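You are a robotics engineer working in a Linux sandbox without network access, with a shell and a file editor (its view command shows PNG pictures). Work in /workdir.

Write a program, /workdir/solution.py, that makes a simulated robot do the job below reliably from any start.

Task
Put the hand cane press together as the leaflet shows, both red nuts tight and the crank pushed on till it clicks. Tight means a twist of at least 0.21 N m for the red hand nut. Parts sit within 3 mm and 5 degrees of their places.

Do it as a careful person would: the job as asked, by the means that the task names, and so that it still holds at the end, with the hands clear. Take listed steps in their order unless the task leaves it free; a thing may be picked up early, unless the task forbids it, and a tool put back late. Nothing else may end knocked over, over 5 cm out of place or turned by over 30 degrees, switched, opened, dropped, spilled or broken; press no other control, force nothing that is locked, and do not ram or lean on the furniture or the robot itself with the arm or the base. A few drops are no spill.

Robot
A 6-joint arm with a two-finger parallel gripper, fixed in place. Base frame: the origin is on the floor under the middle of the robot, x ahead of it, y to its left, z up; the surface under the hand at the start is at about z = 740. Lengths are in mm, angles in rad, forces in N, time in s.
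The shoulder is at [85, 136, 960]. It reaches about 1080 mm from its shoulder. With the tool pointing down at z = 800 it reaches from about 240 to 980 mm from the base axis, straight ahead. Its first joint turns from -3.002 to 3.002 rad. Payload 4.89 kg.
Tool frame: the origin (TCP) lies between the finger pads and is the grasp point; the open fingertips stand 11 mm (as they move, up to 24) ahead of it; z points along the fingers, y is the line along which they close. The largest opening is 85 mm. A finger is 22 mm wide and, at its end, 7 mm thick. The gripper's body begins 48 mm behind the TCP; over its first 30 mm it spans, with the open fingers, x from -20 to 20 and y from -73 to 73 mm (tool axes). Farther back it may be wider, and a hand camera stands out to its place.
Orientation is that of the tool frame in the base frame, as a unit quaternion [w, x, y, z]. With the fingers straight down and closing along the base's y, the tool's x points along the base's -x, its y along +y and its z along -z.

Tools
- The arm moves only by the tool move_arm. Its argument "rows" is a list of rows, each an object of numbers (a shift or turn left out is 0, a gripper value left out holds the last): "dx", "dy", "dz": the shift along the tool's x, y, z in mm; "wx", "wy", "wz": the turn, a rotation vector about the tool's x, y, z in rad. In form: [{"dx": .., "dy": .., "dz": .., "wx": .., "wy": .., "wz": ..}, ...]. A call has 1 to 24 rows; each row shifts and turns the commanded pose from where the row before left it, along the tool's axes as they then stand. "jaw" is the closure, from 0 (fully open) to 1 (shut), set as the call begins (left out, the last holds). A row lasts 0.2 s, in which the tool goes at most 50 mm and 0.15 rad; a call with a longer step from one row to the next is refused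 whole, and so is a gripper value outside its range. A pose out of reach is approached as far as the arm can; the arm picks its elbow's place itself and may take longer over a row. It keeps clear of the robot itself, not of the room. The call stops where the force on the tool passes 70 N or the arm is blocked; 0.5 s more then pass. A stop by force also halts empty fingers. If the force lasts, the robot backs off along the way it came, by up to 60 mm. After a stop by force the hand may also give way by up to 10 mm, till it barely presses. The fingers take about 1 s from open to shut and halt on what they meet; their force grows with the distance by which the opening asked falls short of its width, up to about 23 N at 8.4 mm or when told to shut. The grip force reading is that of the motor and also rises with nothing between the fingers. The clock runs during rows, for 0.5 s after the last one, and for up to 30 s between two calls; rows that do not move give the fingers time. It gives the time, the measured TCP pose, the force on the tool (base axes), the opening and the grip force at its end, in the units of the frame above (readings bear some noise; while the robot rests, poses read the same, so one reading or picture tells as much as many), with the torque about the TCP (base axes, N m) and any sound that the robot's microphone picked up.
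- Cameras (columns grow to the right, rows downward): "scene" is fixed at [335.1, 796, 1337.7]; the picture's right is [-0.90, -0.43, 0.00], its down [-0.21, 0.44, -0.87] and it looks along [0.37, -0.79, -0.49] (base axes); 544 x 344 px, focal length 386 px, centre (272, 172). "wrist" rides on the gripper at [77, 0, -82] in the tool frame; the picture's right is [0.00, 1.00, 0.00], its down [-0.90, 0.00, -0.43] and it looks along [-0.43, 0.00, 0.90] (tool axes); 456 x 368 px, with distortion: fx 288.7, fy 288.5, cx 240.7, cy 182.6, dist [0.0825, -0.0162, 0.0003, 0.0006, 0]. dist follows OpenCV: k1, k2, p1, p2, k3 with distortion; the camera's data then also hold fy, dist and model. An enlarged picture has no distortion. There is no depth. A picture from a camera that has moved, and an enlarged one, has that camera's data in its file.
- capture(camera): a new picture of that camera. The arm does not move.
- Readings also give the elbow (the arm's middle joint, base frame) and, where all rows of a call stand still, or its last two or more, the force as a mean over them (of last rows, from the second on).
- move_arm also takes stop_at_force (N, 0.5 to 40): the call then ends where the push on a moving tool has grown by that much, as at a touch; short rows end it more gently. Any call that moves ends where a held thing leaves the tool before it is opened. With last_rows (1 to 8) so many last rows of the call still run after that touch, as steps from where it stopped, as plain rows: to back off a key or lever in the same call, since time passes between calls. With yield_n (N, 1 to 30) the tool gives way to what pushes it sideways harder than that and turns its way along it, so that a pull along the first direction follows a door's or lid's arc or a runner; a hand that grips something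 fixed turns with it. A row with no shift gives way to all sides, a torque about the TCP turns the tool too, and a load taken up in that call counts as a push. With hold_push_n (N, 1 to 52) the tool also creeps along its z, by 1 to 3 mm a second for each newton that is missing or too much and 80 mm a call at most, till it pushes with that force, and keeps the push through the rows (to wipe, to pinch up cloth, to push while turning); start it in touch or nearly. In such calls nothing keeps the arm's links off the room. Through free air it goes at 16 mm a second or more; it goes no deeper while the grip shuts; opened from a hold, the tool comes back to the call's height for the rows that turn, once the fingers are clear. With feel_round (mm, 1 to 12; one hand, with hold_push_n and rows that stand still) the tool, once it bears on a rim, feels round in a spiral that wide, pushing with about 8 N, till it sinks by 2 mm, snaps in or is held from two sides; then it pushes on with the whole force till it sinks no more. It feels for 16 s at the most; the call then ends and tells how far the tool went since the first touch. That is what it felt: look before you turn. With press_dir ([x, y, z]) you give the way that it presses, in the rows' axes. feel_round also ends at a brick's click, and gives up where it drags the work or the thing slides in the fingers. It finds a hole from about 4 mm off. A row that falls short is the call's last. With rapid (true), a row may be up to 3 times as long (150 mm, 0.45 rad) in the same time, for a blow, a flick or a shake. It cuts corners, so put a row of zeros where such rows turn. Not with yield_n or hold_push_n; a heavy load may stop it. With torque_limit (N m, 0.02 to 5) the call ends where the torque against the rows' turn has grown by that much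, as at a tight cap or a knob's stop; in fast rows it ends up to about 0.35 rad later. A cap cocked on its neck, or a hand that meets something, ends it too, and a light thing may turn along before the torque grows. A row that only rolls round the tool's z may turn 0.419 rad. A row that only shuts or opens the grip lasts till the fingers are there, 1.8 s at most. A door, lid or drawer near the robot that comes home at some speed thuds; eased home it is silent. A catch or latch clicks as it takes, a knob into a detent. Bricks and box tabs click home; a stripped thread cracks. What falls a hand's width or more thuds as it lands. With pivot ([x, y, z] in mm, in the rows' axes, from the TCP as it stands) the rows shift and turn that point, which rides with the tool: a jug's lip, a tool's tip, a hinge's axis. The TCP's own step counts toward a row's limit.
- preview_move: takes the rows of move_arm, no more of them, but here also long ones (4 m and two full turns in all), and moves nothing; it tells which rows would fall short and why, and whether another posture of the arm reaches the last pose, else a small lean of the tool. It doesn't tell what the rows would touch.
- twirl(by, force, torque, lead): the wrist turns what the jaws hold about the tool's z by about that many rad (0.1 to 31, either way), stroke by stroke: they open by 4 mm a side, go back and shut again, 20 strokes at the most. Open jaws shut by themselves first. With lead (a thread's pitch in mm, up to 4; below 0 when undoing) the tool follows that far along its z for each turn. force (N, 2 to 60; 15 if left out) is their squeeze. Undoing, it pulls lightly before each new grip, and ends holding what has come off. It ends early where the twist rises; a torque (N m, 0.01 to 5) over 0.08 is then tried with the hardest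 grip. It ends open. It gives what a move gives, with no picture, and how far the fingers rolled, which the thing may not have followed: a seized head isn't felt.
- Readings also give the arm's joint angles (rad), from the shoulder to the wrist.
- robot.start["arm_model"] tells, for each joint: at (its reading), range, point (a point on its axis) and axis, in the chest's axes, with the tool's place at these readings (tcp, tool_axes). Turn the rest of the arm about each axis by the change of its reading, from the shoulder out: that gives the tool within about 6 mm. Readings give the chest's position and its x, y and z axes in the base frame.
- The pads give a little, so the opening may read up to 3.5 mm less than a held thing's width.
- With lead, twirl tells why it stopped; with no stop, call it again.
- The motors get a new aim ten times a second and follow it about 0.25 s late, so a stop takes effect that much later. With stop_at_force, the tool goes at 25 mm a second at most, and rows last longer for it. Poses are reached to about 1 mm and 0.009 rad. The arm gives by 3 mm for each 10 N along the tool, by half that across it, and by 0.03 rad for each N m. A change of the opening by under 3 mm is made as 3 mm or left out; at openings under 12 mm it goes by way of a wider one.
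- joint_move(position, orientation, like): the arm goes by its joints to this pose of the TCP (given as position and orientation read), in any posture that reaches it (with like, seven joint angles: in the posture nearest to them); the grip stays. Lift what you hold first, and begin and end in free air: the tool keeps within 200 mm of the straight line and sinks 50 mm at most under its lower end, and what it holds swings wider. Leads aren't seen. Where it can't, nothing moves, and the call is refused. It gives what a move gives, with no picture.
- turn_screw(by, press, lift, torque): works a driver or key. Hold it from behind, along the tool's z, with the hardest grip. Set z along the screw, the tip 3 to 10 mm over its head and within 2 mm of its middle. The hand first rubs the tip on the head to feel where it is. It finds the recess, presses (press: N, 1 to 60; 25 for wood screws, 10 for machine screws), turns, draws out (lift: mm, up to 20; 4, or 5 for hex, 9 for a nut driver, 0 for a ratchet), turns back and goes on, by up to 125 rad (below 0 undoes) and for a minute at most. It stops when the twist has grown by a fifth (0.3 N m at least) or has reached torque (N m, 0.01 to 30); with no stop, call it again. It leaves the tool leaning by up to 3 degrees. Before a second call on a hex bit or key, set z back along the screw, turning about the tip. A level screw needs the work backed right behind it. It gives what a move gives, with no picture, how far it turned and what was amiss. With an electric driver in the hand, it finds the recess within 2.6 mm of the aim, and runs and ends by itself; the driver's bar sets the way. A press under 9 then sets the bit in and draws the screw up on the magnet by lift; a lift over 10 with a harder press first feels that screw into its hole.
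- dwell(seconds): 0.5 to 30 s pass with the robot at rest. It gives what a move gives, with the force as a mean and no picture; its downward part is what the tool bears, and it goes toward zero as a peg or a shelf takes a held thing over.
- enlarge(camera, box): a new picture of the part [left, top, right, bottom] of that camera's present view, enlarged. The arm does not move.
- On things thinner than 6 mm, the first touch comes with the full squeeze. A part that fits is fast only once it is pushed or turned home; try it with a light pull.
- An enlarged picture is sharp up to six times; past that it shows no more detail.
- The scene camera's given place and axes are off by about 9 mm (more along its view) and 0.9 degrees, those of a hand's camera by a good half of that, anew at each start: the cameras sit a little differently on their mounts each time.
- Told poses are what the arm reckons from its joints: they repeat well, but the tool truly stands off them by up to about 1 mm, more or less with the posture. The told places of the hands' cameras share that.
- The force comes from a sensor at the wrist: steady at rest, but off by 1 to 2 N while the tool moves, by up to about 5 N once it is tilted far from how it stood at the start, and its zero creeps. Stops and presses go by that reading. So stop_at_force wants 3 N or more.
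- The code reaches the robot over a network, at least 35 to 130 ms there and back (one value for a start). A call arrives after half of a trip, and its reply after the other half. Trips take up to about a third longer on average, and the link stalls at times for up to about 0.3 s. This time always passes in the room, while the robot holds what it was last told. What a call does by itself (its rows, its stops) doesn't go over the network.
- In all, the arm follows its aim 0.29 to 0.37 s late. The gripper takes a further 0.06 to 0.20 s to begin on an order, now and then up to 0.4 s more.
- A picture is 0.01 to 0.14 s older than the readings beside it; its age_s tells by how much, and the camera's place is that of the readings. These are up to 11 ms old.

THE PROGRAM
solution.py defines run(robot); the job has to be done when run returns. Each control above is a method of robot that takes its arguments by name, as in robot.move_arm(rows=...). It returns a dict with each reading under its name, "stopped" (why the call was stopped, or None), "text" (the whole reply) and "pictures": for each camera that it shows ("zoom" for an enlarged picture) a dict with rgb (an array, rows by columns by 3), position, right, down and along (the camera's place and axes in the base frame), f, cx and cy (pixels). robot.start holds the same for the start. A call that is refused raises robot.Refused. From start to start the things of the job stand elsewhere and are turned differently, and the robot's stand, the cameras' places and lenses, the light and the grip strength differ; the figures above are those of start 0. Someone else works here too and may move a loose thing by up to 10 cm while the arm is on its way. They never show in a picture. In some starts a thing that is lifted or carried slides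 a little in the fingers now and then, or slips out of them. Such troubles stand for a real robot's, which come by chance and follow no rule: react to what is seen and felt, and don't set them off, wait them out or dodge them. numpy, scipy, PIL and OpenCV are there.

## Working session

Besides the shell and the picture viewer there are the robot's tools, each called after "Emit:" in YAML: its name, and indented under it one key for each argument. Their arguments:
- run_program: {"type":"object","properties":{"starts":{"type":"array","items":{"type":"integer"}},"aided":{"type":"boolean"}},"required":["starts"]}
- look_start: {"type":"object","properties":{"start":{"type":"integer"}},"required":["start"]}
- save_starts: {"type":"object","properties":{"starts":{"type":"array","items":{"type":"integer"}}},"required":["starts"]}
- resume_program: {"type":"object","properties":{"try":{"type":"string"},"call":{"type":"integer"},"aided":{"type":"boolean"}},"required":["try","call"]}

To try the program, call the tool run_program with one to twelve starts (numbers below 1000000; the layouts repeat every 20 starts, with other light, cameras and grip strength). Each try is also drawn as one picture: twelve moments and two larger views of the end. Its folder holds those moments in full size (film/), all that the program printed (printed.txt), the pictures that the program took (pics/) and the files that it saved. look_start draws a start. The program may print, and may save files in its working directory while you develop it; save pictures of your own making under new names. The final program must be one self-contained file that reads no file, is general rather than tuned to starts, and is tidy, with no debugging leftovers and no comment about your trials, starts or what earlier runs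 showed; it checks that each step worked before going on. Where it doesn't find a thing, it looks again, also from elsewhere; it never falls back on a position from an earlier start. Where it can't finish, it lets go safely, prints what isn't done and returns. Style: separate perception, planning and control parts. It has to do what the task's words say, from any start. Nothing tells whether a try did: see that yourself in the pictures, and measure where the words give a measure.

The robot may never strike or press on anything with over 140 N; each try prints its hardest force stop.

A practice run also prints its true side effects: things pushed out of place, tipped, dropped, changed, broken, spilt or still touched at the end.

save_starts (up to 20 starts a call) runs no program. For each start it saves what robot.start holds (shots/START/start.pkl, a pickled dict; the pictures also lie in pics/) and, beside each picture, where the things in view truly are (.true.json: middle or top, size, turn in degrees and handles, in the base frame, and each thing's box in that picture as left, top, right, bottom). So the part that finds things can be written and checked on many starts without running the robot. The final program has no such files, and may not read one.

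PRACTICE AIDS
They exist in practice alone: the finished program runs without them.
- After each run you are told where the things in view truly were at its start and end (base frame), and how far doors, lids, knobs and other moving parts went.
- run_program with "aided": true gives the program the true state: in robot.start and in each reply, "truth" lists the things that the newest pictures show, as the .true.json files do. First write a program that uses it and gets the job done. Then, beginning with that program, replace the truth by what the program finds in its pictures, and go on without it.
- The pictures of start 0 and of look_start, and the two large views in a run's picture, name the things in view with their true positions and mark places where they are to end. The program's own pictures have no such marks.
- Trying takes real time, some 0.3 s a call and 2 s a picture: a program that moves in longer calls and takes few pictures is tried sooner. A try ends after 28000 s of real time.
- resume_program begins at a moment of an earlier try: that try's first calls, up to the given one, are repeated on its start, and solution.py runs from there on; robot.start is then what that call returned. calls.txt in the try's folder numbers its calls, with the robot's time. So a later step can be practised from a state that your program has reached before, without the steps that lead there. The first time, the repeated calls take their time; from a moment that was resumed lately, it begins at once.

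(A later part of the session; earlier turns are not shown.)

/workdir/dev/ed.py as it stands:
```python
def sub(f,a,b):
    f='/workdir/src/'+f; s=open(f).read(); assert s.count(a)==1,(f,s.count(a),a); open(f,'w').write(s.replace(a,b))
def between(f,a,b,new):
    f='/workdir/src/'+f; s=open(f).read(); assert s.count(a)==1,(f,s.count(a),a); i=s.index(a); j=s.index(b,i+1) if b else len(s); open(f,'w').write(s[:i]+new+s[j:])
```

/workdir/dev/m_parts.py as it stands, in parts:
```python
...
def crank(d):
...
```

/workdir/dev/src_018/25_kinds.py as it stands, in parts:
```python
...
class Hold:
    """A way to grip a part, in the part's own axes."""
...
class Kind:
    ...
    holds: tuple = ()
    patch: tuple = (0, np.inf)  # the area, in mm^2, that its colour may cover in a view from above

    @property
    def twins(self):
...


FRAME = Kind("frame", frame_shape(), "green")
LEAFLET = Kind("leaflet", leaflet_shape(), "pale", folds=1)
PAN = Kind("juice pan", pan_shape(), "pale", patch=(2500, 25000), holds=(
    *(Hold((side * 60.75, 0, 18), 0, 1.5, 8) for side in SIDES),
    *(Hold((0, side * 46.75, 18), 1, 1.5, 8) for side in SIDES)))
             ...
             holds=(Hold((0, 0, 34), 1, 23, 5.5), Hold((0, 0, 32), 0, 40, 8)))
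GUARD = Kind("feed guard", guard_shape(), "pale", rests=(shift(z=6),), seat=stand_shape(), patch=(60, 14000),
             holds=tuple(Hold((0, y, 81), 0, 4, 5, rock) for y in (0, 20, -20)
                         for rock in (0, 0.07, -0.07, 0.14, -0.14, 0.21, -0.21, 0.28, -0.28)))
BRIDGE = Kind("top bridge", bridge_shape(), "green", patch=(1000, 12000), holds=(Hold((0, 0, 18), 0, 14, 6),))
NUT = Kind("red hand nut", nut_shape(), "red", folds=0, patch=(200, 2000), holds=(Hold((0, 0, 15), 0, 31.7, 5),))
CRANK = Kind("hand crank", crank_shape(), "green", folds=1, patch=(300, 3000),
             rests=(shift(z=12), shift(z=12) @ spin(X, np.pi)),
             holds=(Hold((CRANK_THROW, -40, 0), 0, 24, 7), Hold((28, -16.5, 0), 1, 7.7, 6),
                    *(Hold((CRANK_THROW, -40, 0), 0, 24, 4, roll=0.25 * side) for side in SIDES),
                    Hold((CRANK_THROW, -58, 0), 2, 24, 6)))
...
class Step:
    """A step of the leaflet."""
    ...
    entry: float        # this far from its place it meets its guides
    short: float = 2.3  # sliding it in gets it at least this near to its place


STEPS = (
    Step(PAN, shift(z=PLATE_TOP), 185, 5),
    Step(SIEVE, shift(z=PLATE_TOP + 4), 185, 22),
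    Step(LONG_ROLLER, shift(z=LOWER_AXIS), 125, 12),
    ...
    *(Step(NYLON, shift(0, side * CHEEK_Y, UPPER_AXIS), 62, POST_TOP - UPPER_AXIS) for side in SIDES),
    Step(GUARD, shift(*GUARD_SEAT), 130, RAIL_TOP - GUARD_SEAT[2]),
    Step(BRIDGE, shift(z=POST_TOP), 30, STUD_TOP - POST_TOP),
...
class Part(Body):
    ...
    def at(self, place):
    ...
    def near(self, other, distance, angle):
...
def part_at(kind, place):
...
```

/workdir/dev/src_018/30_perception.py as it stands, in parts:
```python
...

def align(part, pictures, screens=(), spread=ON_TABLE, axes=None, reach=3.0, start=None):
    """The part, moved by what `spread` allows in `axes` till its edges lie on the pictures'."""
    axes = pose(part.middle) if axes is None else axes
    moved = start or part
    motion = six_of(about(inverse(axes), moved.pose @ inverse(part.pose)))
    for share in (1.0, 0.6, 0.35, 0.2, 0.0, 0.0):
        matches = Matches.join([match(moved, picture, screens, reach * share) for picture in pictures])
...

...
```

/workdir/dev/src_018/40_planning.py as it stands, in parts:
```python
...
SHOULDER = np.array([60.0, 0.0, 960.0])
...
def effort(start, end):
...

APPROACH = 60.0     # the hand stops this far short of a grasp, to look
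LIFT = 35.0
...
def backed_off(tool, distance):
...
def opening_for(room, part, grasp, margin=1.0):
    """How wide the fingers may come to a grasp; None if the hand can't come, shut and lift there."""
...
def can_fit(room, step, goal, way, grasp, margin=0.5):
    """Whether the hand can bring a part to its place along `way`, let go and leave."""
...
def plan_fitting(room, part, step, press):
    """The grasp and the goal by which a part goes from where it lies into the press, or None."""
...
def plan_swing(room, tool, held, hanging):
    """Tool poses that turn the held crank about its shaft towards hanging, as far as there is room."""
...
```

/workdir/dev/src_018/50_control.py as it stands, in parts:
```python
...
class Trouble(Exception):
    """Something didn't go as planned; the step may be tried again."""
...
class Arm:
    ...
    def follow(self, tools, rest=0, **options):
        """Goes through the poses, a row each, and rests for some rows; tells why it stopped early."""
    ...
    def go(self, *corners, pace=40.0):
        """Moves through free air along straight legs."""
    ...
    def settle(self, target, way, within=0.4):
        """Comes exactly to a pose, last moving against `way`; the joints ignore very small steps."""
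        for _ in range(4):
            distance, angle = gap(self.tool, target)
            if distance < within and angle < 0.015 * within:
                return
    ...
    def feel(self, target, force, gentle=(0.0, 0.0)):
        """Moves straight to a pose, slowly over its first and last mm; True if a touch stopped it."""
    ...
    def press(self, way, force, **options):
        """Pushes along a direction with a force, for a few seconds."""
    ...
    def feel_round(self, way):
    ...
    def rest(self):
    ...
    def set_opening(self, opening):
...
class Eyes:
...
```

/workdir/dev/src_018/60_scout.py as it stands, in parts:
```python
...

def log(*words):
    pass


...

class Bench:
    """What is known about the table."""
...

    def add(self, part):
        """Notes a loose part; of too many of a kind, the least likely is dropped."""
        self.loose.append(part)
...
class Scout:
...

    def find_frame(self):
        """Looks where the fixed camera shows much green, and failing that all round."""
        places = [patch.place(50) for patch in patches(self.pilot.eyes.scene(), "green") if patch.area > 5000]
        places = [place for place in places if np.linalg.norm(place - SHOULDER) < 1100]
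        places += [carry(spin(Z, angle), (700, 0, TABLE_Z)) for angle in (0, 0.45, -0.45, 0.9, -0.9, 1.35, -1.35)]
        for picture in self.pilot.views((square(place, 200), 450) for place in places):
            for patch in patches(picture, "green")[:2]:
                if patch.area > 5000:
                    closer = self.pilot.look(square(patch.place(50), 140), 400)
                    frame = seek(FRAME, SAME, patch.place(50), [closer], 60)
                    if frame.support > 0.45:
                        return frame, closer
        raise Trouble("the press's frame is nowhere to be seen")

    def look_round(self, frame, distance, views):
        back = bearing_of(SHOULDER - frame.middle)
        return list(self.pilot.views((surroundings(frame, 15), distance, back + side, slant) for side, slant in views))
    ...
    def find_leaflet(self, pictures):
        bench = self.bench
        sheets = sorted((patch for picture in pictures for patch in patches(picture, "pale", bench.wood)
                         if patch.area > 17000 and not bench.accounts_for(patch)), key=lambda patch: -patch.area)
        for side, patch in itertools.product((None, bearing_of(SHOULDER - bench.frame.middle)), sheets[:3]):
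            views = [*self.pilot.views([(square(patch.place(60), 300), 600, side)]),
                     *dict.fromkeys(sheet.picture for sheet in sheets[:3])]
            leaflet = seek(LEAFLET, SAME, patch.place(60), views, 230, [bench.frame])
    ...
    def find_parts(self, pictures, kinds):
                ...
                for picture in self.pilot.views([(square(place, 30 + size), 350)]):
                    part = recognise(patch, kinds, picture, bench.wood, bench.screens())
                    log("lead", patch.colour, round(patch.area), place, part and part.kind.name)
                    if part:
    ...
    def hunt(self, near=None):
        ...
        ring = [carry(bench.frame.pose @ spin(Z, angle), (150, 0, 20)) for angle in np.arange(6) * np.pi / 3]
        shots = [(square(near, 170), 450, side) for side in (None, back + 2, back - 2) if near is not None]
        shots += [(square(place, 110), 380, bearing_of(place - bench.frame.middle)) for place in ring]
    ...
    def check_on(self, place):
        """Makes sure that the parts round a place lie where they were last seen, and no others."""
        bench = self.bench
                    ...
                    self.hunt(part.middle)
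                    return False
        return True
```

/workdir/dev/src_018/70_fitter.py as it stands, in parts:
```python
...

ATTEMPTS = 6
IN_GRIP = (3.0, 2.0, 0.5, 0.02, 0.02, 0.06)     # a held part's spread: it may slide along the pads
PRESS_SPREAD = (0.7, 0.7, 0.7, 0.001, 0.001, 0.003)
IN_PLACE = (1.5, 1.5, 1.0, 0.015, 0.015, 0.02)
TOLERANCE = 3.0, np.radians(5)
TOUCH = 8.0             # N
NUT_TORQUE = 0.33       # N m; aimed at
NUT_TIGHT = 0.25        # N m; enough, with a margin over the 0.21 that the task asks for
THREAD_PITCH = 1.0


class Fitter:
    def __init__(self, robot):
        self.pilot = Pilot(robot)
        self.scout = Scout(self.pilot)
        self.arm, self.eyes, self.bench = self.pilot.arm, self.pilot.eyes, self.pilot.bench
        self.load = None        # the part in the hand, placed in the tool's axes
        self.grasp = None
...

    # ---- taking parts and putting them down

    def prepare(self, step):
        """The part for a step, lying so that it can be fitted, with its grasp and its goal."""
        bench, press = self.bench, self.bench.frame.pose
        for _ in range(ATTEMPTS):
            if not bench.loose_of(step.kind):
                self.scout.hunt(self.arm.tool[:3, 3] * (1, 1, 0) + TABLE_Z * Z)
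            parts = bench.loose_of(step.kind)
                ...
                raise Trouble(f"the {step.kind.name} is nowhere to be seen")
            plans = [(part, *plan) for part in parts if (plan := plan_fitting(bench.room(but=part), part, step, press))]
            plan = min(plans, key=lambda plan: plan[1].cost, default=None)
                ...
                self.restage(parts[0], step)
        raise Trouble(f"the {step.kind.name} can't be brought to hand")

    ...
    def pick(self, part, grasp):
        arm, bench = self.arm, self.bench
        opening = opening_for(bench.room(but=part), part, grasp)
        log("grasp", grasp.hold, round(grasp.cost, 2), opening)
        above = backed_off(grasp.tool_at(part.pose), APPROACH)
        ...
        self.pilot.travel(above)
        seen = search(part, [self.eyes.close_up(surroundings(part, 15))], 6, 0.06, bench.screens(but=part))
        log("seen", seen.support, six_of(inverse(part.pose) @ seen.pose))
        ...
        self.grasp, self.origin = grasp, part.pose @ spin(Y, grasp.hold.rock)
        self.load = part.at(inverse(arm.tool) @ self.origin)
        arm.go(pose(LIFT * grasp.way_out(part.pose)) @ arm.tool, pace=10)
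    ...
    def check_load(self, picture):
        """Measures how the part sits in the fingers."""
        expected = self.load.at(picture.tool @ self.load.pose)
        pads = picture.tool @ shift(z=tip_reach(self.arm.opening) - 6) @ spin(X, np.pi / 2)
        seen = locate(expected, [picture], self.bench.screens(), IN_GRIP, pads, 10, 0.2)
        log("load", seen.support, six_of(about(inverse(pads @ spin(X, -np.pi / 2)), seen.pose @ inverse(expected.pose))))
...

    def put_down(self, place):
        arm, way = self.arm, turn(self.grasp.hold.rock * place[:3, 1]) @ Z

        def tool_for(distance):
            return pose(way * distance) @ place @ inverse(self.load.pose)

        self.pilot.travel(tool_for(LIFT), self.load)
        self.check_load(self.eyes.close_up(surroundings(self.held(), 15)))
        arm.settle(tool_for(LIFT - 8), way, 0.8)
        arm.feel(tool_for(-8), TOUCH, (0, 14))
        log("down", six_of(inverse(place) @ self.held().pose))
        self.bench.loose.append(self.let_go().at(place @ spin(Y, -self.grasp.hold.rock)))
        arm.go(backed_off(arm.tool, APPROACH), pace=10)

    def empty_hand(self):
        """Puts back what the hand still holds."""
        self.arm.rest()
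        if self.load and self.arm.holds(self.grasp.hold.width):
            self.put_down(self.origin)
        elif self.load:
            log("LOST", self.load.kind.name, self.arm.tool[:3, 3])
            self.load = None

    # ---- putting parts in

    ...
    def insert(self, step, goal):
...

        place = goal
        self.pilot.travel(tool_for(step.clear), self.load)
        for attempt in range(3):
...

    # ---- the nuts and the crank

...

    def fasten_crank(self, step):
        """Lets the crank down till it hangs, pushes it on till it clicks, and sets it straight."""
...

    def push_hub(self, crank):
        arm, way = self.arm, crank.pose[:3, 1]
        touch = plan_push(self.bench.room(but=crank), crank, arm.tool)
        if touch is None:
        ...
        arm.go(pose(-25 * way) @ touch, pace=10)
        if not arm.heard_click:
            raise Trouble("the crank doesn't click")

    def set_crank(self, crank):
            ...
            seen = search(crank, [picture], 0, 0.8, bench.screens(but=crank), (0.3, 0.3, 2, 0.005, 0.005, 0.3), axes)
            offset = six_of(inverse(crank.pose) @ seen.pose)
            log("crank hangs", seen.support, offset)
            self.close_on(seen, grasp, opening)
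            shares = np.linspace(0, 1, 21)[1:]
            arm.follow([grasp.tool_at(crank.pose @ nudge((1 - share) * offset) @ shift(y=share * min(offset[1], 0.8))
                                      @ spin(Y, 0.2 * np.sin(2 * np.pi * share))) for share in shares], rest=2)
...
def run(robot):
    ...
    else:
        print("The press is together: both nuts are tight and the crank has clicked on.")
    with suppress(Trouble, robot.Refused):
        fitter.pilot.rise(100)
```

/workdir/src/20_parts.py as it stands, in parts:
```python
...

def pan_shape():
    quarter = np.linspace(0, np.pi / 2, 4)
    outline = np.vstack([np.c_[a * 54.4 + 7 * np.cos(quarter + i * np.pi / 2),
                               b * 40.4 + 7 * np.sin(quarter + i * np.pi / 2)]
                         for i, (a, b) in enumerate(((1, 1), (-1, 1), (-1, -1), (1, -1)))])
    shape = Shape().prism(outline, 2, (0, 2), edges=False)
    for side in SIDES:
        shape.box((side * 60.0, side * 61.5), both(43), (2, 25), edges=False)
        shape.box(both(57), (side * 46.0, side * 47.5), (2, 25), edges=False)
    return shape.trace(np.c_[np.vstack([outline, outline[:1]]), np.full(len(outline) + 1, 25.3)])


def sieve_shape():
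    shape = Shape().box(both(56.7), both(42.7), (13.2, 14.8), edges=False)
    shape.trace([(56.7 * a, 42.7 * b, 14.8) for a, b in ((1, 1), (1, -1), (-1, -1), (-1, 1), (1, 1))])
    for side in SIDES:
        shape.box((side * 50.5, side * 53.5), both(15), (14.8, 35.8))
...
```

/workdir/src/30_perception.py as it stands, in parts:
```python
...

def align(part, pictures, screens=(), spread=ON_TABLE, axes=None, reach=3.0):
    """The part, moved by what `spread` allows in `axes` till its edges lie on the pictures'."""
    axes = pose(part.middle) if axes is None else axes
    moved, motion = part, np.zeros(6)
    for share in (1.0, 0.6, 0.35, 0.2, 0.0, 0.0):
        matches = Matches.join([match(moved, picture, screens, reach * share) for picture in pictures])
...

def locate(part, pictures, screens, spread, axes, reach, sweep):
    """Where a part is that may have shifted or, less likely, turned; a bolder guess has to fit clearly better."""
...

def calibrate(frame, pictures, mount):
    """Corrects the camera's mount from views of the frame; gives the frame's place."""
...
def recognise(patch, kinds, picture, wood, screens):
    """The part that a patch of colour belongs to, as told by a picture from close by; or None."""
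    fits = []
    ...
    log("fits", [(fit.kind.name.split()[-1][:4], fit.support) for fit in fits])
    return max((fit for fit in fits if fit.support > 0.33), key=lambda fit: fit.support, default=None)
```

```bash
cd /workdir && python3 - <<'EOF'
exec(open('/workdir/dev/ed.py').read())
between('20_parts.py','def pan_shape','def sieve_shape','''def pan_shape():
    def outline(radius):
        quarter = np.linspace(0, np.pi / 2, 4)
        return np.vstack([np.c_[a * 54.4 + radius * np.cos(quarter + i * np.pi / 2),
                                b * 40.4 + radius * np.sin(quarter + i * np.pi / 2)]
                          for i, (a, b) in enumerate(((1, 1), (-1, 1), (-1, -1), (1, -1)))])

    shape = Shape().prism(outline(7), 2, (0, 2), edges=False)
    for side, radius in zip(SIDES, (7.0, 6.0)):
        shape.box((side * 60.0, side * 61.5), both(43), (2, 25), edges=False)
        shape.box(both(57), (side * 46.0, side * 47.5), (2, 25), edges=False)
        shape.trace([(*outline(radius)[i], 26.0) for i in range(-1, 16)])
    return shape


''')
p='30_perception.py'
sub(p,'''def align(part, pictures, screens=(), spread=ON_TABLE, axes=None, reach=3.0):''','''def align(part, pictures, screens=(), spread=ON_TABLE, axes=None, reach=3.0, start=None):''')
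sub(p,'''    moved, motion = part, np.zeros(6)
''','''    moved = start or part
    motion = six_of(about(inverse(axes), moved.pose @ inverse(part.pose)))
''')
between(p,'def locate','def calibrate','''def locate(part, pictures, screens, spread, axes, reach, sweep=0.0):
    """Where a part is that may have shifted or, less likely, turned; a bolder guess has to fit clearly better."""
    best = align(part, pictures, screens, spread, axes, 2.0)
    for angle in sorted({0.0, sweep}):
        wide = np.maximum(spread, (2.0, 3.0, 0, 0, 0, angle / 3))
        fit = align(part, pictures, screens, wide, axes, 1.0, search(part, pictures, reach, angle, screens, wide, axes))
        if merit_of(fit, pictures, screens) > (1.2 if angle else 1.08) * merit_of(best, pictures, screens):
            best = fit
    return best


''')
EOF
python3 dev/t17.py 018_start100 018_start101 > v/o1.txt & python3 dev/t17.py 018_start102 018_start114 > v/o2.txt; wait; cat v/o1.txt v/o2.txt | grep -v -E "roller 0|nut 0"; python3 dev/t14.py | grep -E "^(102|106|286)"
```

```text
018_start100 88 juice pan 0.75 (1.5,-1.5)->1.8,-1.1,0 x0.88
018_start101 96 juice pan 0.83 (0,-5)->0.9,-3.0,0 x0.98
018_start101 99 juice pan 0.78 (3,-2)->1.4,-1.6,0 x0.94
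{'juice pan': '3/30', 'juice sieve': '0/30', 'long-shaft roller': '0/30', 'bronze bearing': '0/40', 'short-shaft roller': '0/30', 'nylon bearing': '0/40', 'feed guard': '0/15', 'top bridge': '0/20', 'red hand nut': '0/40', 'hand crank': '0/20'} 90.35185027122498
018_start102 111 juice pan 0.79 (1.5,-1.5)->1.6,-2.4,-0 x0.71 | (0,-5)->1.8,-5.6,-0 x0.90
018_start102 115 juice pan 0.59 (3,-2)->1.3,-3.6,0 x1.02
018_start102 118 juice pan 0.66 (3,-2)->1.3,-2.7,0 x0.93 | (0,-5)->1.3,-2.8,0 x0.93
018_start114 83 juice pan 0.54 (0,-5)->0.8,-5.3,-0 x1.42
018_start114 86 juice pan 0.71 (0,-5)->0.7,-5.5,-0 x1.12
018_start114 104 juice sieve 0.71 (3,-2)->-1.5,1.4,-0 x1.04 | (0,-5)->-1.5,1.4,-0 x1.05 | (-4,-4)->-1.6,1.5,-0 x1.06
018_start114 263 feed guard 0.85 (0,-5)->0.6,-4.8,-0 x0.85
{'juice pan': '7/30', 'juice sieve': '3/30', 'long-shaft roller': '10/30', 'bronze bearing': '0/40', 'short-shaft roller': '0/30', 'nylon bearing': '0/40', 'top bridge': '0/20', 'red hand nut': '10/40', 'hand crank': '0/20', 'feed guard': '1/15'} 86.08595323562622
286 load 0.86 [7.3 -0.1 4.6 | 0.0 -0.0 -0.0]
102 load 0.77 [1.6 -0.3 0.5 | 0.1 -0.0 0.0]
106 load 0.85 [1.7 -0.4 0.2 | 0.0 -0.0 -0.3]
102 load 0.4 [0.0 -0.4 -0.0 | -0.4 -0.0 0.1]
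106 load 0.53 [-0.0 -0.5 -0.0 | -0.6 0.0 -0.3]
```

```bash
cd /workdir && python3 - <<'EOF'
exec(open('/workdir/dev/ed.py').read())
k='25_kinds.py'
sub(k,'''    patch: tuple = (0, np.inf)  # the area, in mm^2, that its colour may cover in a view from above
''','''    patch: tuple = (0, np.inf)  # the area, in mm^2, that its colour may cover in a view from above
    pivots: bool = False        # a light touch turns it in the fingers, and the camera can't tell how far
''')
sub(k,'"pale", patch=(2500, 25000), holds=(\n    *(Hold((side * 60.75','"pale", patch=(2500, 25000), pivots=True, holds=(\n    *(Hold((side * 60.75')
sub(k,'"pale", patch=(2500, 25000), holds=(\n    *(Hold((side * 52','"pale", patch=(2500, 25000), pivots=True, holds=(\n    *(Hold((side * 52')
sub(k,'''patch=(60, 14000),
             holds=tuple(Hold((0, y, 81), 0, 4, 5, rock) for y in (0, 20, -20)
                         for rock in''','''patch=(60, 14000),
             pivots=True, holds=tuple(Hold((0, y, 81), 0, 4, 5, rock) for y in (0, 20, -20)
                                      for rock in''')
sub(k,'''    short: float = 2.3  # sliding it in gets it at least this near to its place
''','''    short: float = 2.3  # sliding it in gets it at least this near to its place
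    within: float = 3.0  # it is put in again if it is seen farther off than this
''')
sub(k,'185, 5),','185, 5, 3.5, 2.2),')
sub(k,'185, 22),','185, 22, 3.5, 2.2),')
sub(k,'RAIL_TOP - GUARD_SEAT[2]),','RAIL_TOP - GUARD_SEAT[2], 8),')

p='30_perception.py'
sub(p,'''    """The part that a patch of colour belongs to, as told by a picture from close by; or None."""''','''    """The parts that a patch of colour may belong to, by a picture from close by; the likeliest first."""''')
sub(p,'''    return max((fit for fit in fits if fit.support > 0.33), key=lambda fit: fit.support, default=None)''','''    return sorted((fit for fit in fits if fit.support > 0.33), key=lambda fit: -fit.support)''')

sub('40_planning.py','''APPROACH = 60.0 ''','''def open_side(part, press):
    """The bearing from which a part in the press shows best: its own side, or else the nearer open one."""
    offset = (part.middle - press[:3, 3]) * (1, 1, 0)
    return bearing_of(offset if np.linalg.norm(offset) > 20 else press[:3, 0] * np.sign(
        (SHOULDER - part.middle) @ press[:3, 0]))


APPROACH = 60.0 ''')

sub('50_control.py','''        for _ in range(4):
            distance, angle = gap(self.tool, target)
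''','''        if effort(self.tool, target) > 15:
            self.go(pose(way * 6) @ target, pace=12)
        for _ in range(4):
            distance, angle = gap(self.tool, target)
''')

s='60_scout.py'
sub(s,'''    def add(self, part):
        """Notes a loose part; of too many of a kind, the least likely is dropped."""''','''    def has_room_for(self, part):
        return self.lacking(part.kind) or any(part.support > other.support for other in self.loose_of(part.kind))

    def add(self, part):
        """Notes a loose part; of too many of a kind, the least likely is dropped."""''')
between(s,'    def find_frame','    def look_round','''    def find_frame(self):
        """Looks where the fixed camera shows green of the frame's size on wood, and failing that all over."""
        greens = sorted((patch for patch in patches(self.pilot.eyes.scene(), "green") if patch.area > 5000),
                        key=lambda patch: abs(np.log(patch.area / FRAME_PATCH)) - patch.on_wood)
        places = [place for place in (patch.place(50) for patch in greens) if within_reach(place)]
        places += [carry(spin(Z, angle), (700, 0, TABLE_Z)) for angle in (0, 0.45, -0.45)]
        for picture in self.pilot.views((square(place, 200), 450) for place in places):
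            for patch in patches(picture, "green")[:2]:
                if patch.area > 5000 and within_reach(place := patch.place(50)):
                    for closer in self.pilot.views([(square(place, 140), 400)]):
                        frame = seek(FRAME, SAME, place, [closer], 60)
                        if frame.support > 0.45:
                            return frame, closer
        raise Trouble("the press's frame is nowhere to be seen")

''')
sub(s,'''

def log(''','''FRAME_PATCH = 29000.0           # mm^2 of green, as the fixed camera sees the frame


def log(''')
sub(s,'''class Bench:''','''def within_reach(place):
    """Whether a place lies ahead of the robot, and near enough to be worked at."""
    return place[0] > 250 and np.linalg.norm(place - SHOULDER) < 1100


class Bench:''')
sub(s,'''                    part = recognise(patch, kinds, picture, bench.wood, bench.screens())
''','''                    fits = recognise(patch, kinds, picture, bench.wood, bench.screens())
                    part = next(filter(bench.has_room_for, fits), None)
''')
sub(s,'''"""Makes sure that the parts round a place lie where they were last seen, and no others."""''','''"""Whether the parts round a place lie where they were last seen; one that doesn't is looked for."""''')
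sub(s,'''                    return False
        return True''','''                    return False
                part.pose = seen.pose
        return True''')

f='70_fitter.py'
between(f,'ATTEMPTS = 6','class Fitter','''ATTEMPTS = 6
IN_GRIP = (1.0, 0.6, 0.5, 0.02, 0.02, 0.005)    # a held part's spread, in the pads' axes
PRESS_SPREAD = (0.7, 0.7, 0.7, 0.001, 0.001, 0.003)
IN_PLACE = (1.5, 1.5, 1.0, 0.015, 0.015, 0.02)
ASKEW = np.radians(4.5)
TOUCH = 8.0             # N
LIGHT_TOUCH = 4.5       # N
NUT_TORQUE = 0.33       # N m; aimed at
NUT_TIGHT = 0.25        # N m; enough, with a margin over the 0.21 that the task asks for
THREAD_PITCH = 1.0
END_PLAY = 1.5          # pushing the crank on shifts its roller at least this far


''')
between(f,'        self.load = None        # the part','    # ---- taking parts','''        self.load = None        # the part in the hand as last seen, placed in the tool's axes
        self.taken = None       # the same as it was when the fingers shut
        self.grasp = None
        self.origin = None      # where it was taken from
        self.doubts = []

    def complete(self, step):
        """Does a step of the leaflet, starting afresh when something goes wrong."""
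        for attempt in range(ATTEMPTS):
            try:
                self.empty_hand()
                return self.fit(step if attempt < 2 else replace(step, within=Step.within))
            except (Trouble, self.arm.robot.Refused) as trouble:
                log("TROUBLE", trouble)
                if attempt == ATTEMPTS - 1:
                    raise

    def fit(self, step):
        log("==", step.kind.name)
        part, grasp, goal = self.prepare(step)
        self.pick(part, grasp)
        self.insert(step, goal)
        part = part_at(step.kind, self.bench.frame.pose @ step.goal if step.kind is CRANK else goal)
        if step.kind is CRANK:
            self.fasten_crank(part)
        elif step.kind is NUT:
            self.tighten_nut(goal)
        else:
            self.let_go()
            self.pilot.rise(max(60, step.clear - 20))
        self.inspect(part, step.within)

''')
between(f,'            plans = [(part, *plan)','        raise Trouble(f"the {step.kind.name} can\'t be brought','''            plans = [(plan[0].cost, part) for part in parts if (plan := plan_for(part))]
            part = min(plans, key=lambda plan: plan[0])[1] if plans else parts[0]
            if self.scout.check_on(part.middle):
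                if plan := plan_for(part):
                    return part, *plan
                self.restage(part, step)
''')
sub(f,'''        bench, press = self.bench, self.bench.frame.pose
        for _ in range(ATTEMPTS):''','''        bench = self.bench

        def plan_for(part):
            return plan_fitting(bench.room(but=part), part, step, bench.frame.pose)

        for _ in range(ATTEMPTS):''')
sub(f,'''self.scout.hunt(self.arm.tool[:3, 3] * (1, 1, 0) + TABLE_Z * Z)''','''self.scout.hunt(self.arm.tool[:3, 3])''')
sub('60_scout.py','''        shots = [(square(near, 170), 450, side) for side in (None, back + 2, back - 2) if near is not None]''','''        shots = [(square((*near[:2], TABLE_Z), 170), 450, side)
                 for side in (None, back + 2, back - 2) if near is not None]''')
sub(f,'''        opening = opening_for(bench.room(but=part), part, grasp)
        log(''','''        opening = opening_for(bench.room(but=part), part, grasp, 0.0)
        if opening is None:
            raise Trouble(f"there is no room for the hand at the {part.kind.name}")
        log(''')
sub(f,'''        seen = search(part, [self.eyes.close_up(surroundings(part, 15))], 6, 0.06, bench.screens(but=part))''','''        seen = locate(part, [self.eyes.close_up(surroundings(part, 15))], bench.screens(but=part), ON_TABLE, None, 8, 0.1)''')
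sub(f,'''        self.load = part.at(inverse(arm.tool) @ self.origin)''','''        self.load = self.taken = part.at(inverse(arm.tool) @ self.origin)''')
sub(f,'''        expected = self.load.at(picture.tool @ self.load.pose)''','''        expected = self.taken.at(picture.tool @ self.taken.pose)''')
sub(f,'''IN_GRIP, pads, 10, 0.2)''','''IN_GRIP, pads, 9, 0.0 if expected.kind.pivots else 0.2)''')
between(f,'    def put_down','    # ---- putting parts in','''    def put_down(self, place):
        """Sets the load down firmly, which also rights it if it has turned in the fingers."""
        arm, way = self.arm, turn(self.grasp.hold.rock * place[:3, 1]) @ Z
        tool = place @ inverse(self.taken.pose)
        self.pilot.travel(pose(way * LIFT) @ tool, self.load)
        arm.settle(pose(way * (LIFT - 6)) @ tool, way, 0.8)
        arm.feel(pose(way * -10) @ tool, 1.5 * TOUCH, (0, 20))
        log("down", six_of(inverse(place) @ self.held().pose))
        self.bench.loose.append(self.let_go().at(place @ spin(Y, -self.grasp.hold.rock)))
        arm.go(backed_off(arm.tool, APPROACH), pace=10)

    def empty_hand(self):
        """Puts back what the hand still holds, or looks for what it has lost."""
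        if self.load:
            self.arm.rest()
            if self.arm.holds(self.grasp.hold.width):
                self.put_down(self.origin)
            else:
                log("LOST", self.load.kind.name, self.arm.tool[:3, 3])
                lost, self.load = self.held(), None
                self.scout.hunt(lost.middle)

''')
between(f,'        place = goal\n','    # ---- the nuts','''        place, touch = goal, LIGHT_TOUCH if step.kind.pivots else TOUCH
        self.pilot.travel(tool_for(step.clear), self.load)
        for attempt in range(1 if step.kind.pivots else 3):
            place = self.sight_in(goal)
            if not can_fit(self.bench.room(), step, place, way, replace(self.grasp, grip=inverse(self.load.pose)), -1.5):
                raise Trouble(f"the {step.kind.name} has slid too far in the fingers")
            arm.settle(tool_for(step.clear), way, 1.0)
            if step.clear - step.entry > 30 and not arm.feel(tool_for(step.entry + 12), touch):
                place = self.sight_in(goal)
            if left() < step.entry + 31:
                arm.settle(tool_for(step.entry + 5), way)
                log("settled", six_of(inverse(place) @ self.held().pose), arm.force)
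                arm.feel(tool_for(-12), touch, (16, 18))
                log("in", six_of(inverse(place) @ self.held().pose), arm.force, arm.reply["moment"])
                if attempt and left() > step.short:
                    arm.feel_round(-way)
                    arm.feel(pose(-way * (left() + 7)) @ arm.tool, 2 * TOUCH, (0, 12))
                    log("felt in", six_of(inverse(place) @ self.held().pose), arm.force)
                if left() < step.short:
                    return
            arm.go(pose(way * (step.clear - left())) @ arm.tool, pace=8)
        raise Trouble(f"the {step.kind.name} doesn't go in")

    def inspect(self, part, within):
        """Checks by eye, from above and aslant, that a part sits in its place; if not, it is loose again."""
        bench, outline, side = self.bench, surroundings(part, 15), open_side(part, self.bench.frame.pose)
        self.arm.set_opening(FULL_OPENING)
        pictures = [self.eyes.close_up(outline)]
        for further_round in (0.0, 1.0, -1.0):
            pictures += self.pilot.views([(outline, 250, side + further_round, 0.4)])
            seen = locate(part, pictures, bench.screens(), IN_PLACE, None, 10, 0.15)
            log("placed", seen.support, [support_of(seen, [p], bench.screens()) for p in pictures], six_of(inverse(part.pose) @ seen.pose), np.linalg.norm(seen.middle - part.middle))
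            if seen.support > 0.45 and part.near(seen, within, ASKEW):
                return bench.fitted.append(part)
        if seen.support > 0.35 and part.kind in (NUT, CRANK):
            self.doubts.append(f"the {part.kind.name} is fast, but seems to be off its place")
        elif seen.support < 0.35 or not part.near(seen, within, ASKEW):
            bench.loose += [seen] if seen.support > 0.35 else []
            raise Trouble(f"the {part.kind.name} doesn't sit in its place")
        bench.fitted.append(part)

''')
between(f,'    def fasten_crank','    def push_hub','''    def fasten_crank(self, crank):
        """Lets the crank down till it hangs, pushes it on till it clicks, and sets it straight."""
        arm, bench = self.arm, self.bench
        clicked = arm.heard_click
        arm.follow(plan_swing(bench.room(), arm.tool, self.held(), crank), rest=2)
        self.let_go(10)
        bench.loose.append(crank)
        try:
            arm.go(backed_off(arm.tool, 25), pace=10)
            self.pilot.rise(30)
            log("clicked", clicked)
            if not (clicked or self.push_hub(crank) or self.push_hub(crank)):
                self.doubts.append("the crank wasn't heard to click")
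            self.set_crank(crank)
        except Trouble as trouble:
            log("TROUBLE", trouble)
            self.doubts.append(f"the crank isn't checked, because {trouble}")
        bench.loose.remove(crank)

''')
sub(f,'''    def push_hub(self, crank):
''','''    def push_hub(self, crank):
        """Pushes on the crank's hub with the fingertips, ever harder; tells whether it clicked."""
''')
sub(f,'''        if not arm.heard_click:
            raise Trouble("the crank doesn't click")
''','''        return arm.heard_click
''')
sub(f,'''            offset = six_of(inverse(crank.pose) @ seen.pose)
''','''            offset = six_of(inverse(crank.pose) @ seen.pose)
            drawn = offset * (0, 1, 0, 0, 0, 0) - (0, END_PLAY, 0, 0, 0, 0)
''')
sub(f,'''crank.pose @ nudge((1 - share) * offset) @ shift(y=share * min(offset[1], 0.8))''','''crank.pose @ nudge((1 - share) * offset + share * drawn)''')
between(f,'    else:\n        print("The press',None,'''    else:
        print("The press is together, but " + "; ".join(fitter.doubts) + "." if fitter.doubts else
              "The press is together: both nuts are tight and the crank has clicked on.")
    with suppress(Trouble, robot.Refused):
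        if fitter.load:
            fitter.put_down(fitter.origin)
    with suppress(Trouble, robot.Refused):
        fitter.pilot.rise(100)
''')
EOF
dev/build.sh dev/x_common.py && python3 dev/t9.py; cat > dev/dig.py <<'EOF'
import sys,glob,re
for a in sys.argv[1:]:
  for d in sorted(glob.glob(f'/workdir/runs/{a}*')):
    try: L=open(d+'/log.txt').read().split('\n')
    except Exception: continue
    print('##',d.split('/')[-1],open(d+'/calls.txt').read().split('\n')[-2]); kind=''
    for l in L:
        w=l.split(' ',2)
        if len(w)<2: continue
        t=w[1]; show=t in ('TROUBLE','LOST','gone','detour','felt','touch','push','down','clicked') and 'True' not in l
        if t=='==': kind=w[2]
        v=re.search(r'\[([^\]]*\|[^\]]*)\]',l); v=[float(x) for x in v[1].replace('|','').split()] if v else None
        if t=='load': show=max(map(abs,v[:3]))>1.8 or max(map(abs,v[3:]))>2 or float(w[2].split()[0])<0.5
        if t=='seen': show=max(map(abs,v[:3]))>3 or float(w[2].split()[0])<0.5
        if t=='press': show=max(map(abs,v[:3]))>1.3
        if t=='in': show=not(-2.6<(v[2] if 'crank' not in kind else 0)<(1.5 if 'nut' not in kind else 8))
        if t=='placed': show=float(l.split()[-1])>1.9 or float(w[2].split()[0])<0.5
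        if t=='STOP': show='twist' not in l and 'strokes slip' not in l
        if t=='SOUND': show='snap' not in l
        if t=='lead': show=False
        if show: print('  ',kind.split(' ')[0][:2]+kind.split(' ')[-1][:4],l[:135])
    h=sum(' hunt ' in l for l in L)
    if h: print('   hunts',h)
EOF
```

```text
0 1.6 jupa 0.30, jusi 0.26, loro 0.06, brbe 0.00, brbe 0.00, shro 0.01, nybe 0.00, nybe 0.00, fegu 1.11/56, tobr 0.00, renu 0.00, renu 0.00, hacr 0.14 swing8 pushTrue set0.47
18 7.8 jupa DET(0.48,596,-385)0.39, jusi 0.26, loro 0.23, brbe 0.00, brbe 0.28, shro 0.01, nybe 0.00, nybe 0.00, fegu 0.00, tobr 0.00, renu 0.00, renu 0.52/8, hacr 0.14 swing4 pushTrue set0.47
2 1.3 jupa 0.30, jusi 0.35, loro 0.06, brbe 0.00, brbe 0.00, shro 0.01, nybe 0.00, nybe 0.00, fegu 0.40, tobr 0.00, renu 0.00, renu 0.00, hacr 0.48/8 swing3 pushTrue set0.47
8 1.5 jupa 0.30, jusi 0.26, loro 0.06, brbe 0.00, brbe 0.00, shro 0.01, nybe 0.00, nybe 0.00, fegu 1.01/56, tobr 0.00, renu 0.00, renu 0.09, hacr 0.14 swing7 pushTrue set0.47
11 3.1 jupa 0.30, jusi 0.26, loro 0.34, brbe 0.00, brbe DET(0.70,482,607)0.28/14, shro 0.01, nybe 0.00, nybe 0.00, fegu 0.00, tobr 0.00, renu 0.00, renu 0.52, hacr 0.14 swing11 pushTrue set0.47
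14 1.1 jupa 0.30, jusi 1.22, loro 0.06, brbe 0.00, brbe 0.17, shro 0.01, nybe 0.00, nybe 0.00, fegu 0.37/33, tobr 0.00, renu 0.00, renu 0.00, hacr 0.14 swing4 pushTrue set0.47
15 3.5 jupa DET(0.83,901,404)0.30, jusi 0.35, loro 0.06, brbe 0.00, brbe 0.00, shro 0.01, nybe 0.00, nybe 0.00, fegu 0.09, tobr 0.00, renu 0.00, renu 0.09, hacr 0.48/8 swing3 pushTrue set0.47
```

Emit:
run_program:
  starts: [104,105,106,109,110,111]

```text
start 104: the program ran to its end; ended at 1382 s after 481 calls; force stops 0; side effects: none; picture: runs/019_start104/film.png
truly, at the start (base frame, mm): juice pan middle [883.0, 268.0, 753.0], turned 157.0 degrees; juice sieve middle [887.0, 471.0, 758.0], turned -92.0 degrees; long-shaft roller middle [651.0, 399.0, 780.0], turned -171.0 degrees; short-shaft roller middle [732.0, 425.0, 780.0], turned -171.0 degrees; bronze bearing middle [606.0, -131.0, 765.0], turned 104.0 degrees; nylon bearing middle [772.0, -39.0, 760.0], turned -173.0 degrees; bronze bearing middle [686.0, -25.0, 765.0], turned -132.0 degrees; nylon bearing middle [610.0, -255.0, 760.0], turned -93.0 degrees; top bridge middle [724.0, -194.0, 752.0], turned -126.0 degrees; feed guard middle [882.0, -219.0, 789.0], turned -95.0 degrees; red hand nut middle [649.0, 80.0, 750.0], turned -75.0 degrees; red hand nut middle [694.0, 232.0, 750.0], turned -65.0 degrees; hand crank middle [891.0, -40.0, 752.0], turned -124.0 degrees
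truly, at the end (base frame, mm): juice pan middle [791.0, 94.0, 763.0], turned 90.0 degrees; juice sieve middle [791.0, 94.0, 772.0], turned -90.0 degrees; long-shaft roller middle [790.0, 89.0, 817.0], turned 0.0 degrees; short-shaft roller middle [791.0, 102.0, 868.0], turned 180.0 degrees; nylon bearing middle [790.0, 157.0, 888.0], turned 90.0 degrees; bronze bearing middle [790.0, 33.0, 843.0], turned -90.0 degrees; nylon bearing middle [790.0, 33.0, 888.0], turned -90.0 degrees; top bridge middle [790.0, 95.0, 920.0], turned -91.0 degrees; feed guard middle [751.0, 95.0, 843.0], turned -90.0 degrees; red hand nut middle [816.0, 157.0, 926.0], turned -113.0 degrees; red hand nut middle [764.0, 33.0, 926.0], turned -111.0 degrees; hand crank middle [790.0, -25.0, 789.0], turned 180.0 degrees; guard stand middle [882.0, -219.0, 753.0], turned -95.0 degrees; cane press leaflet middle [1082.0, 66.0, 873.0], turned -88.0 degrees
The press is together: both nuts are tight and the crank has clicked on.

start 105: the program ran to its end; ended at 1377 s after 464 calls; force stops 0; side effects: none; picture: runs/019_start105/film.png
truly, at the start (base frame, mm): juice pan middle [820.0, 276.0, 753.0], turned 84.0 degrees; juice sieve middle [935.0, 439.0, 758.0], turned 145.0 degrees; long-shaft roller middle [599.0, 284.0, 780.0], turned 174.0 degrees; short-shaft roller middle [684.0, 289.0, 780.0], turned 174.0 degrees; bronze bearing middle [846.0, 138.0, 765.0], turned 143.0 degrees; nylon bearing middle [648.0, -184.0, 760.0], turned -8.0 degrees; bronze bearing middle [604.0, -363.0, 765.0], turned -84.0 degrees; nylon bearing middle [638.0, 62.0, 760.0], turned 124.0 degrees; top bridge middle [763.0, -322.0, 752.0], turned 85.0 degrees; feed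 guard middle [911.0, -371.0, 789.0], turned -117.0 degrees; red hand nut middle [920.0, -20.0, 750.0], turned -147.0 degrees; red hand nut middle [930.0, -102.0, 750.0], turned -79.0 degrees; hand crank middle [894.0, -185.0, 752.0], turned -156.0 degrees; roller cradle middle [640.0, 286.0, 760.0], turned -96.0 degrees; filter lid middle [690.0, 530.0, 755.0], turned -90.0 degrees
truly, at the end (base frame, mm): juice pan middle [789.0, -6.0, 763.0], turned 90.0 degrees; juice sieve middle [789.0, -5.0, 772.0], turned -90.0 degrees; long-shaft roller middle [790.0, -9.0, 817.0], turned 0.0 degrees; short-shaft roller middle [790.0, 3.0, 867.0], turned -180.0 degrees; bronze bearing middle [790.0, -67.0, 843.0], turned 90.0 degrees; nylon bearing middle [790.0, 58.0, 888.0], turned -90.0 degrees; nylon bearing middle [790.0, -67.0, 888.0], turned 90.0 degrees; top bridge middle [791.0, -5.0, 920.0], turned 90.0 degrees; feed guard middle [750.0, -5.0, 843.0], turned -90.0 degrees; red hand nut middle [816.0, 57.0, 926.0], turned -124.0 degrees; red hand nut middle [764.0, -67.0, 926.0], turned -64.0 degrees; hand crank middle [790.0, -123.0, 789.0], turned 180.0 degrees; guard stand middle [911.0, -371.0, 753.0], turned -117.0 degrees; cane press leaflet middle [1109.0, -72.0, 873.0], turned -86.0 degrees
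The press is together: both nuts are tight and the crank has clicked on.

start 106: the program ran to its end; ended at 1094 s after 391 calls; force stops 0; side effects: none; picture: runs/019_start106/film.png
truly, at the start (base frame, mm): juice pan middle [882.0, 200.0, 753.0], turned -147.0 degrees; juice sieve middle [775.0, 445.0, 758.0], turned 120.0 degrees; long-shaft roller middle [656.0, 261.0, 780.0], turned 173.0 degrees; short-shaft roller middle [741.0, 263.0, 780.0], turned 173.0 degrees; bronze bearing middle [636.0, 8.0, 765.0], turned -137.0 degrees; nylon bearing middle [626.0, -255.0, 760.0], turned -39.0 degrees; bronze bearing middle [749.0, -319.0, 765.0], turned 6.0 degrees; nylon bearing middle [824.0, -285.0, 760.0], turned 179.0 degrees; top bridge middle [732.0, -178.0, 752.0], turned -78.0 degrees; feed guard middle [929.0, -291.0, 789.0], turned -105.0 degrees; red hand nut middle [926.0, 83.0, 750.0], turned -112.0 degrees; red hand nut middle [792.0, -56.0, 750.0], turned 37.0 degrees; hand crank middle [894.0, -152.0, 752.0], turned -131.0 degrees
truly, at the end (base frame, mm): juice pan middle [789.0, 44.0, 763.0], turned -90.0 degrees; juice sieve middle [790.0, 44.0, 772.0], turned 90.0 degrees; long-shaft roller middle [790.0, 41.0, 817.0], turned 180.0 degrees; short-shaft roller middle [790.0, 53.0, 867.0], turned -180.0 degrees; nylon bearing middle [790.0, -16.0, 888.0], turned -90.0 degrees; bronze bearing middle [790.0, -16.0, 843.0], turned 90.0 degrees; nylon bearing middle [790.0, 107.0, 888.0], turned -89.0 degrees; top bridge middle [789.0, 44.0, 920.0], turned -90.0 degrees; feed guard middle [750.0, 44.0, 843.0], turned -90.0 degrees; red hand nut middle [816.0, 107.0, 926.0], turned -153.0 degrees; red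 hand nut middle [801.0, -59.0, 750.0], turned -155.0 degrees; hand crank middle [894.0, -152.0, 752.0], turned -131.0 degrees; guard stand middle [928.0, -291.0, 753.0], turned -105.0 degrees; cane press leaflet middle [1096.0, 64.0, 873.0], turned -83.0 degrees; roller cradle middle [698.0, 261.0, 760.0], turned -97.0 degrees
Stopped because there is no safe way for the hand. Not fitted: red hand nut, hand crank.

start 109: the program ran to its end; ended at 1309 s after 430 calls; force stops 0; side effects: none; picture: runs/019_start109/film.png
truly, at the start (base frame, mm): juice pan middle [780.0, 332.0, 753.0], turned 129.0 degrees; juice sieve middle [803.0, 496.0, 758.0], turned -35.0 degrees; long-shaft roller middle [524.0, 305.0, 780.0], turned -173.0 degrees; short-shaft roller middle [606.0, 328.0, 780.0], turned -173.0 degrees; bronze bearing middle [506.0, -194.0, 765.0], turned -137.0 degrees; nylon bearing middle [694.0, -61.0, 760.0], turned 104.0 degrees; bronze bearing middle [534.0, -1.0, 765.0], turned -169.0 degrees; nylon bearing middle [742.0, -209.0, 760.0], turned 180.0 degrees; top bridge middle [620.0, -189.0, 752.0], turned -75.0 degrees; feed guard middle [831.0, -171.0, 789.0], turned -62.0 degrees; red hand nut middle [688.0, 12.0, 750.0], turned -23.0 degrees; red hand nut middle [840.0, 123.0, 750.0], turned 83.0 degrees; hand crank middle [795.0, -32.0, 752.0], turned -150.0 degrees
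truly, at the end (base frame, mm): juice pan middle [690.0, 144.0, 763.0], turned 90.0 degrees; juice sieve middle [690.0, 144.0, 772.0], turned -90.0 degrees; long-shaft roller middle [690.0, 139.0, 817.0], turned 0.0 degrees; short-shaft roller middle [690.0, 152.0, 867.0], turned -180.0 degrees; nylon bearing middle [690.0, 208.0, 888.0], turned 90.0 degrees; bronze bearing middle [690.0, 83.0, 843.0], turned -90.0 degrees; nylon bearing middle [690.0, 83.0, 888.0], turned -90.0 degrees; top bridge middle [689.0, 145.0, 920.0], turned -90.0 degrees; feed guard middle [651.0, 145.0, 843.0], turned -90.0 degrees; red hand nut middle [664.0, 83.0, 926.0], turned -13.0 degrees; red hand nut middle [716.0, 207.0, 926.0], turned 103.0 degrees; hand crank middle [691.0, 25.0, 789.0], turned -180.0 degrees; guard stand middle [831.0, -171.0, 753.0], turned -62.0 degrees; cane press leaflet middle [986.0, 88.0, 873.0], turned -90.0 degrees
The press is together: both nuts are tight and the crank has clicked on.

start 110: the program ran to its end; ended at 1523 s after 504 calls; force stops 0; side effects: none; picture: runs/019_start110/film.png
truly, at the start (base frame, mm): juice pan middle [766.0, 181.0, 753.0], turned 94.0 degrees; juice sieve middle [628.0, 348.0, 758.0], turned 174.0 degrees; long-shaft roller middle [562.0, 156.0, 780.0], turned -173.0 degrees; short-shaft roller middle [643.0, 179.0, 780.0], turned -173.0 degrees; bronze bearing middle [460.0, -397.0, 765.0], turned 148.0 degrees; nylon bearing middle [632.0, -170.0, 760.0], turned -109.0 degrees; bronze bearing middle [618.0, -269.0, 765.0], turned -2.0 degrees; nylon bearing middle [504.0, -244.0, 760.0], turned -154.0 degrees; top bridge middle [601.0, -389.0, 752.0], turned 155.0 degrees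; feed guard middle [779.0, -373.0, 789.0], turned -83.0 degrees; red hand nut middle [509.0, 14.0, 750.0], turned -80.0 degrees; red hand nut middle [513.0, -58.0, 750.0], turned 157.0 degrees; hand crank middle [766.0, -234.0, 752.0], turned -130.0 degrees
truly, at the end (base frame, mm): juice pan middle [689.0, -56.0, 763.0], turned 90.0 degrees; juice sieve middle [689.0, -56.0, 772.0], turned 90.0 degrees; long-shaft roller middle [690.0, -62.0, 817.0], turned 0.0 degrees; short-shaft roller middle [690.0, -48.0, 867.0], turned 180.0 degrees; bronze bearing middle [690.0, -117.0, 843.0], turned 90.0 degrees; nylon bearing middle [690.0, -117.0, 888.0], turned -90.0 degrees; nylon bearing middle [690.0, 7.0, 888.0], turned -90.0 degrees; top bridge middle [690.0, -56.0, 920.0], turned 91.0 degrees; feed guard middle [650.0, -56.0, 843.0], turned -90.0 degrees; red hand nut middle [664.0, -117.0, 926.0], turned -130.0 degrees; red hand nut middle [716.0, 7.0, 926.0], turned 116.0 degrees; hand crank middle [690.0, -176.0, 789.0], turned 180.0 degrees; guard stand middle [779.0, -373.0, 753.0], turned -83.0 degrees; cane press leaflet middle [972.0, -144.0, 873.0], turned -101.0 degrees
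The press is together: both nuts are tight and the crank has clicked on.

start 111: the program ran to its end; ended at 62 s after 31 calls; force stops 0; side effects: none; picture: runs/019_start111/film.png
truly, at the start (base frame, mm): juice pan middle [646.0, 288.0, 753.0], turned 93.0 degrees; juice sieve middle [806.0, 215.0, 758.0], turned -62.0 degrees; long-shaft roller middle [867.0, 436.0, 780.0], turned 45.0 degrees; short-shaft roller middle [816.0, 368.0, 780.0], turned 45.0 degrees; bronze bearing middle [305.0, 740.0, 765.0], turned 44.0 degrees; nylon bearing middle [319.0, 826.0, 760.0], turned -74.0 degrees; bronze bearing middle [494.0, 589.0, 765.0], turned 89.0 degrees; nylon bearing middle [599.0, 710.0, 760.0], turned -47.0 degrees; top bridge middle [420.0, 806.0, 752.0], turned 35.0 degrees; feed guard middle [258.0, 672.0, 789.0], turned 154.0 degrees; red hand nut middle [649.0, 647.0, 750.0], turned -68.0 degrees; red hand nut middle [923.0, 477.0, 750.0], turned 107.0 degrees; hand crank middle [384.0, 607.0, 752.0], turned 62.0 degrees; cane press leaflet middle [296.0, 317.0, 873.0], turned 136.0 degrees; guard stand middle [258.0, 672.0, 753.0], turned 154.0 degrees
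truly, at the end (base frame, mm): juice pan middle [646.0, 288.0, 753.0], turned 93.0 degrees; juice sieve middle [806.0, 215.0, 758.0], turned -62.0 degrees; long-shaft roller middle [867.0, 436.0, 780.0], turned 45.0 degrees; short-shaft roller middle [816.0, 368.0, 780.0], turned 45.0 degrees; bronze bearing middle [305.0, 740.0, 765.0], turned 44.0 degrees; nylon bearing middle [319.0, 826.0, 760.0], turned -74.0 degrees; bronze bearing middle [494.0, 589.0, 765.0], turned 89.0 degrees; nylon bearing middle [599.0, 710.0, 760.0], turned -47.0 degrees; top bridge middle [420.0, 806.0, 752.0], turned 35.0 degrees; feed guard middle [258.0, 672.0, 789.0], turned 154.0 degrees; red hand nut middle [649.0, 647.0, 750.0], turned -68.0 degrees; red hand nut middle [923.0, 477.0, 750.0], turned 107.0 degrees; hand crank middle [384.0, 607.0, 752.0], turned 62.0 degrees
Stopped because the leaflet, which the arm has to keep clear of, is nowhere to be seen. Not fitted: juice pan, juice sieve, long-shaft roller, bronze bearing, bronze bearing, short-shaft roller, nylon bearing, nylon bearing, feed guard, top bridge, red hand nut, red hand nut, hand crank.
```

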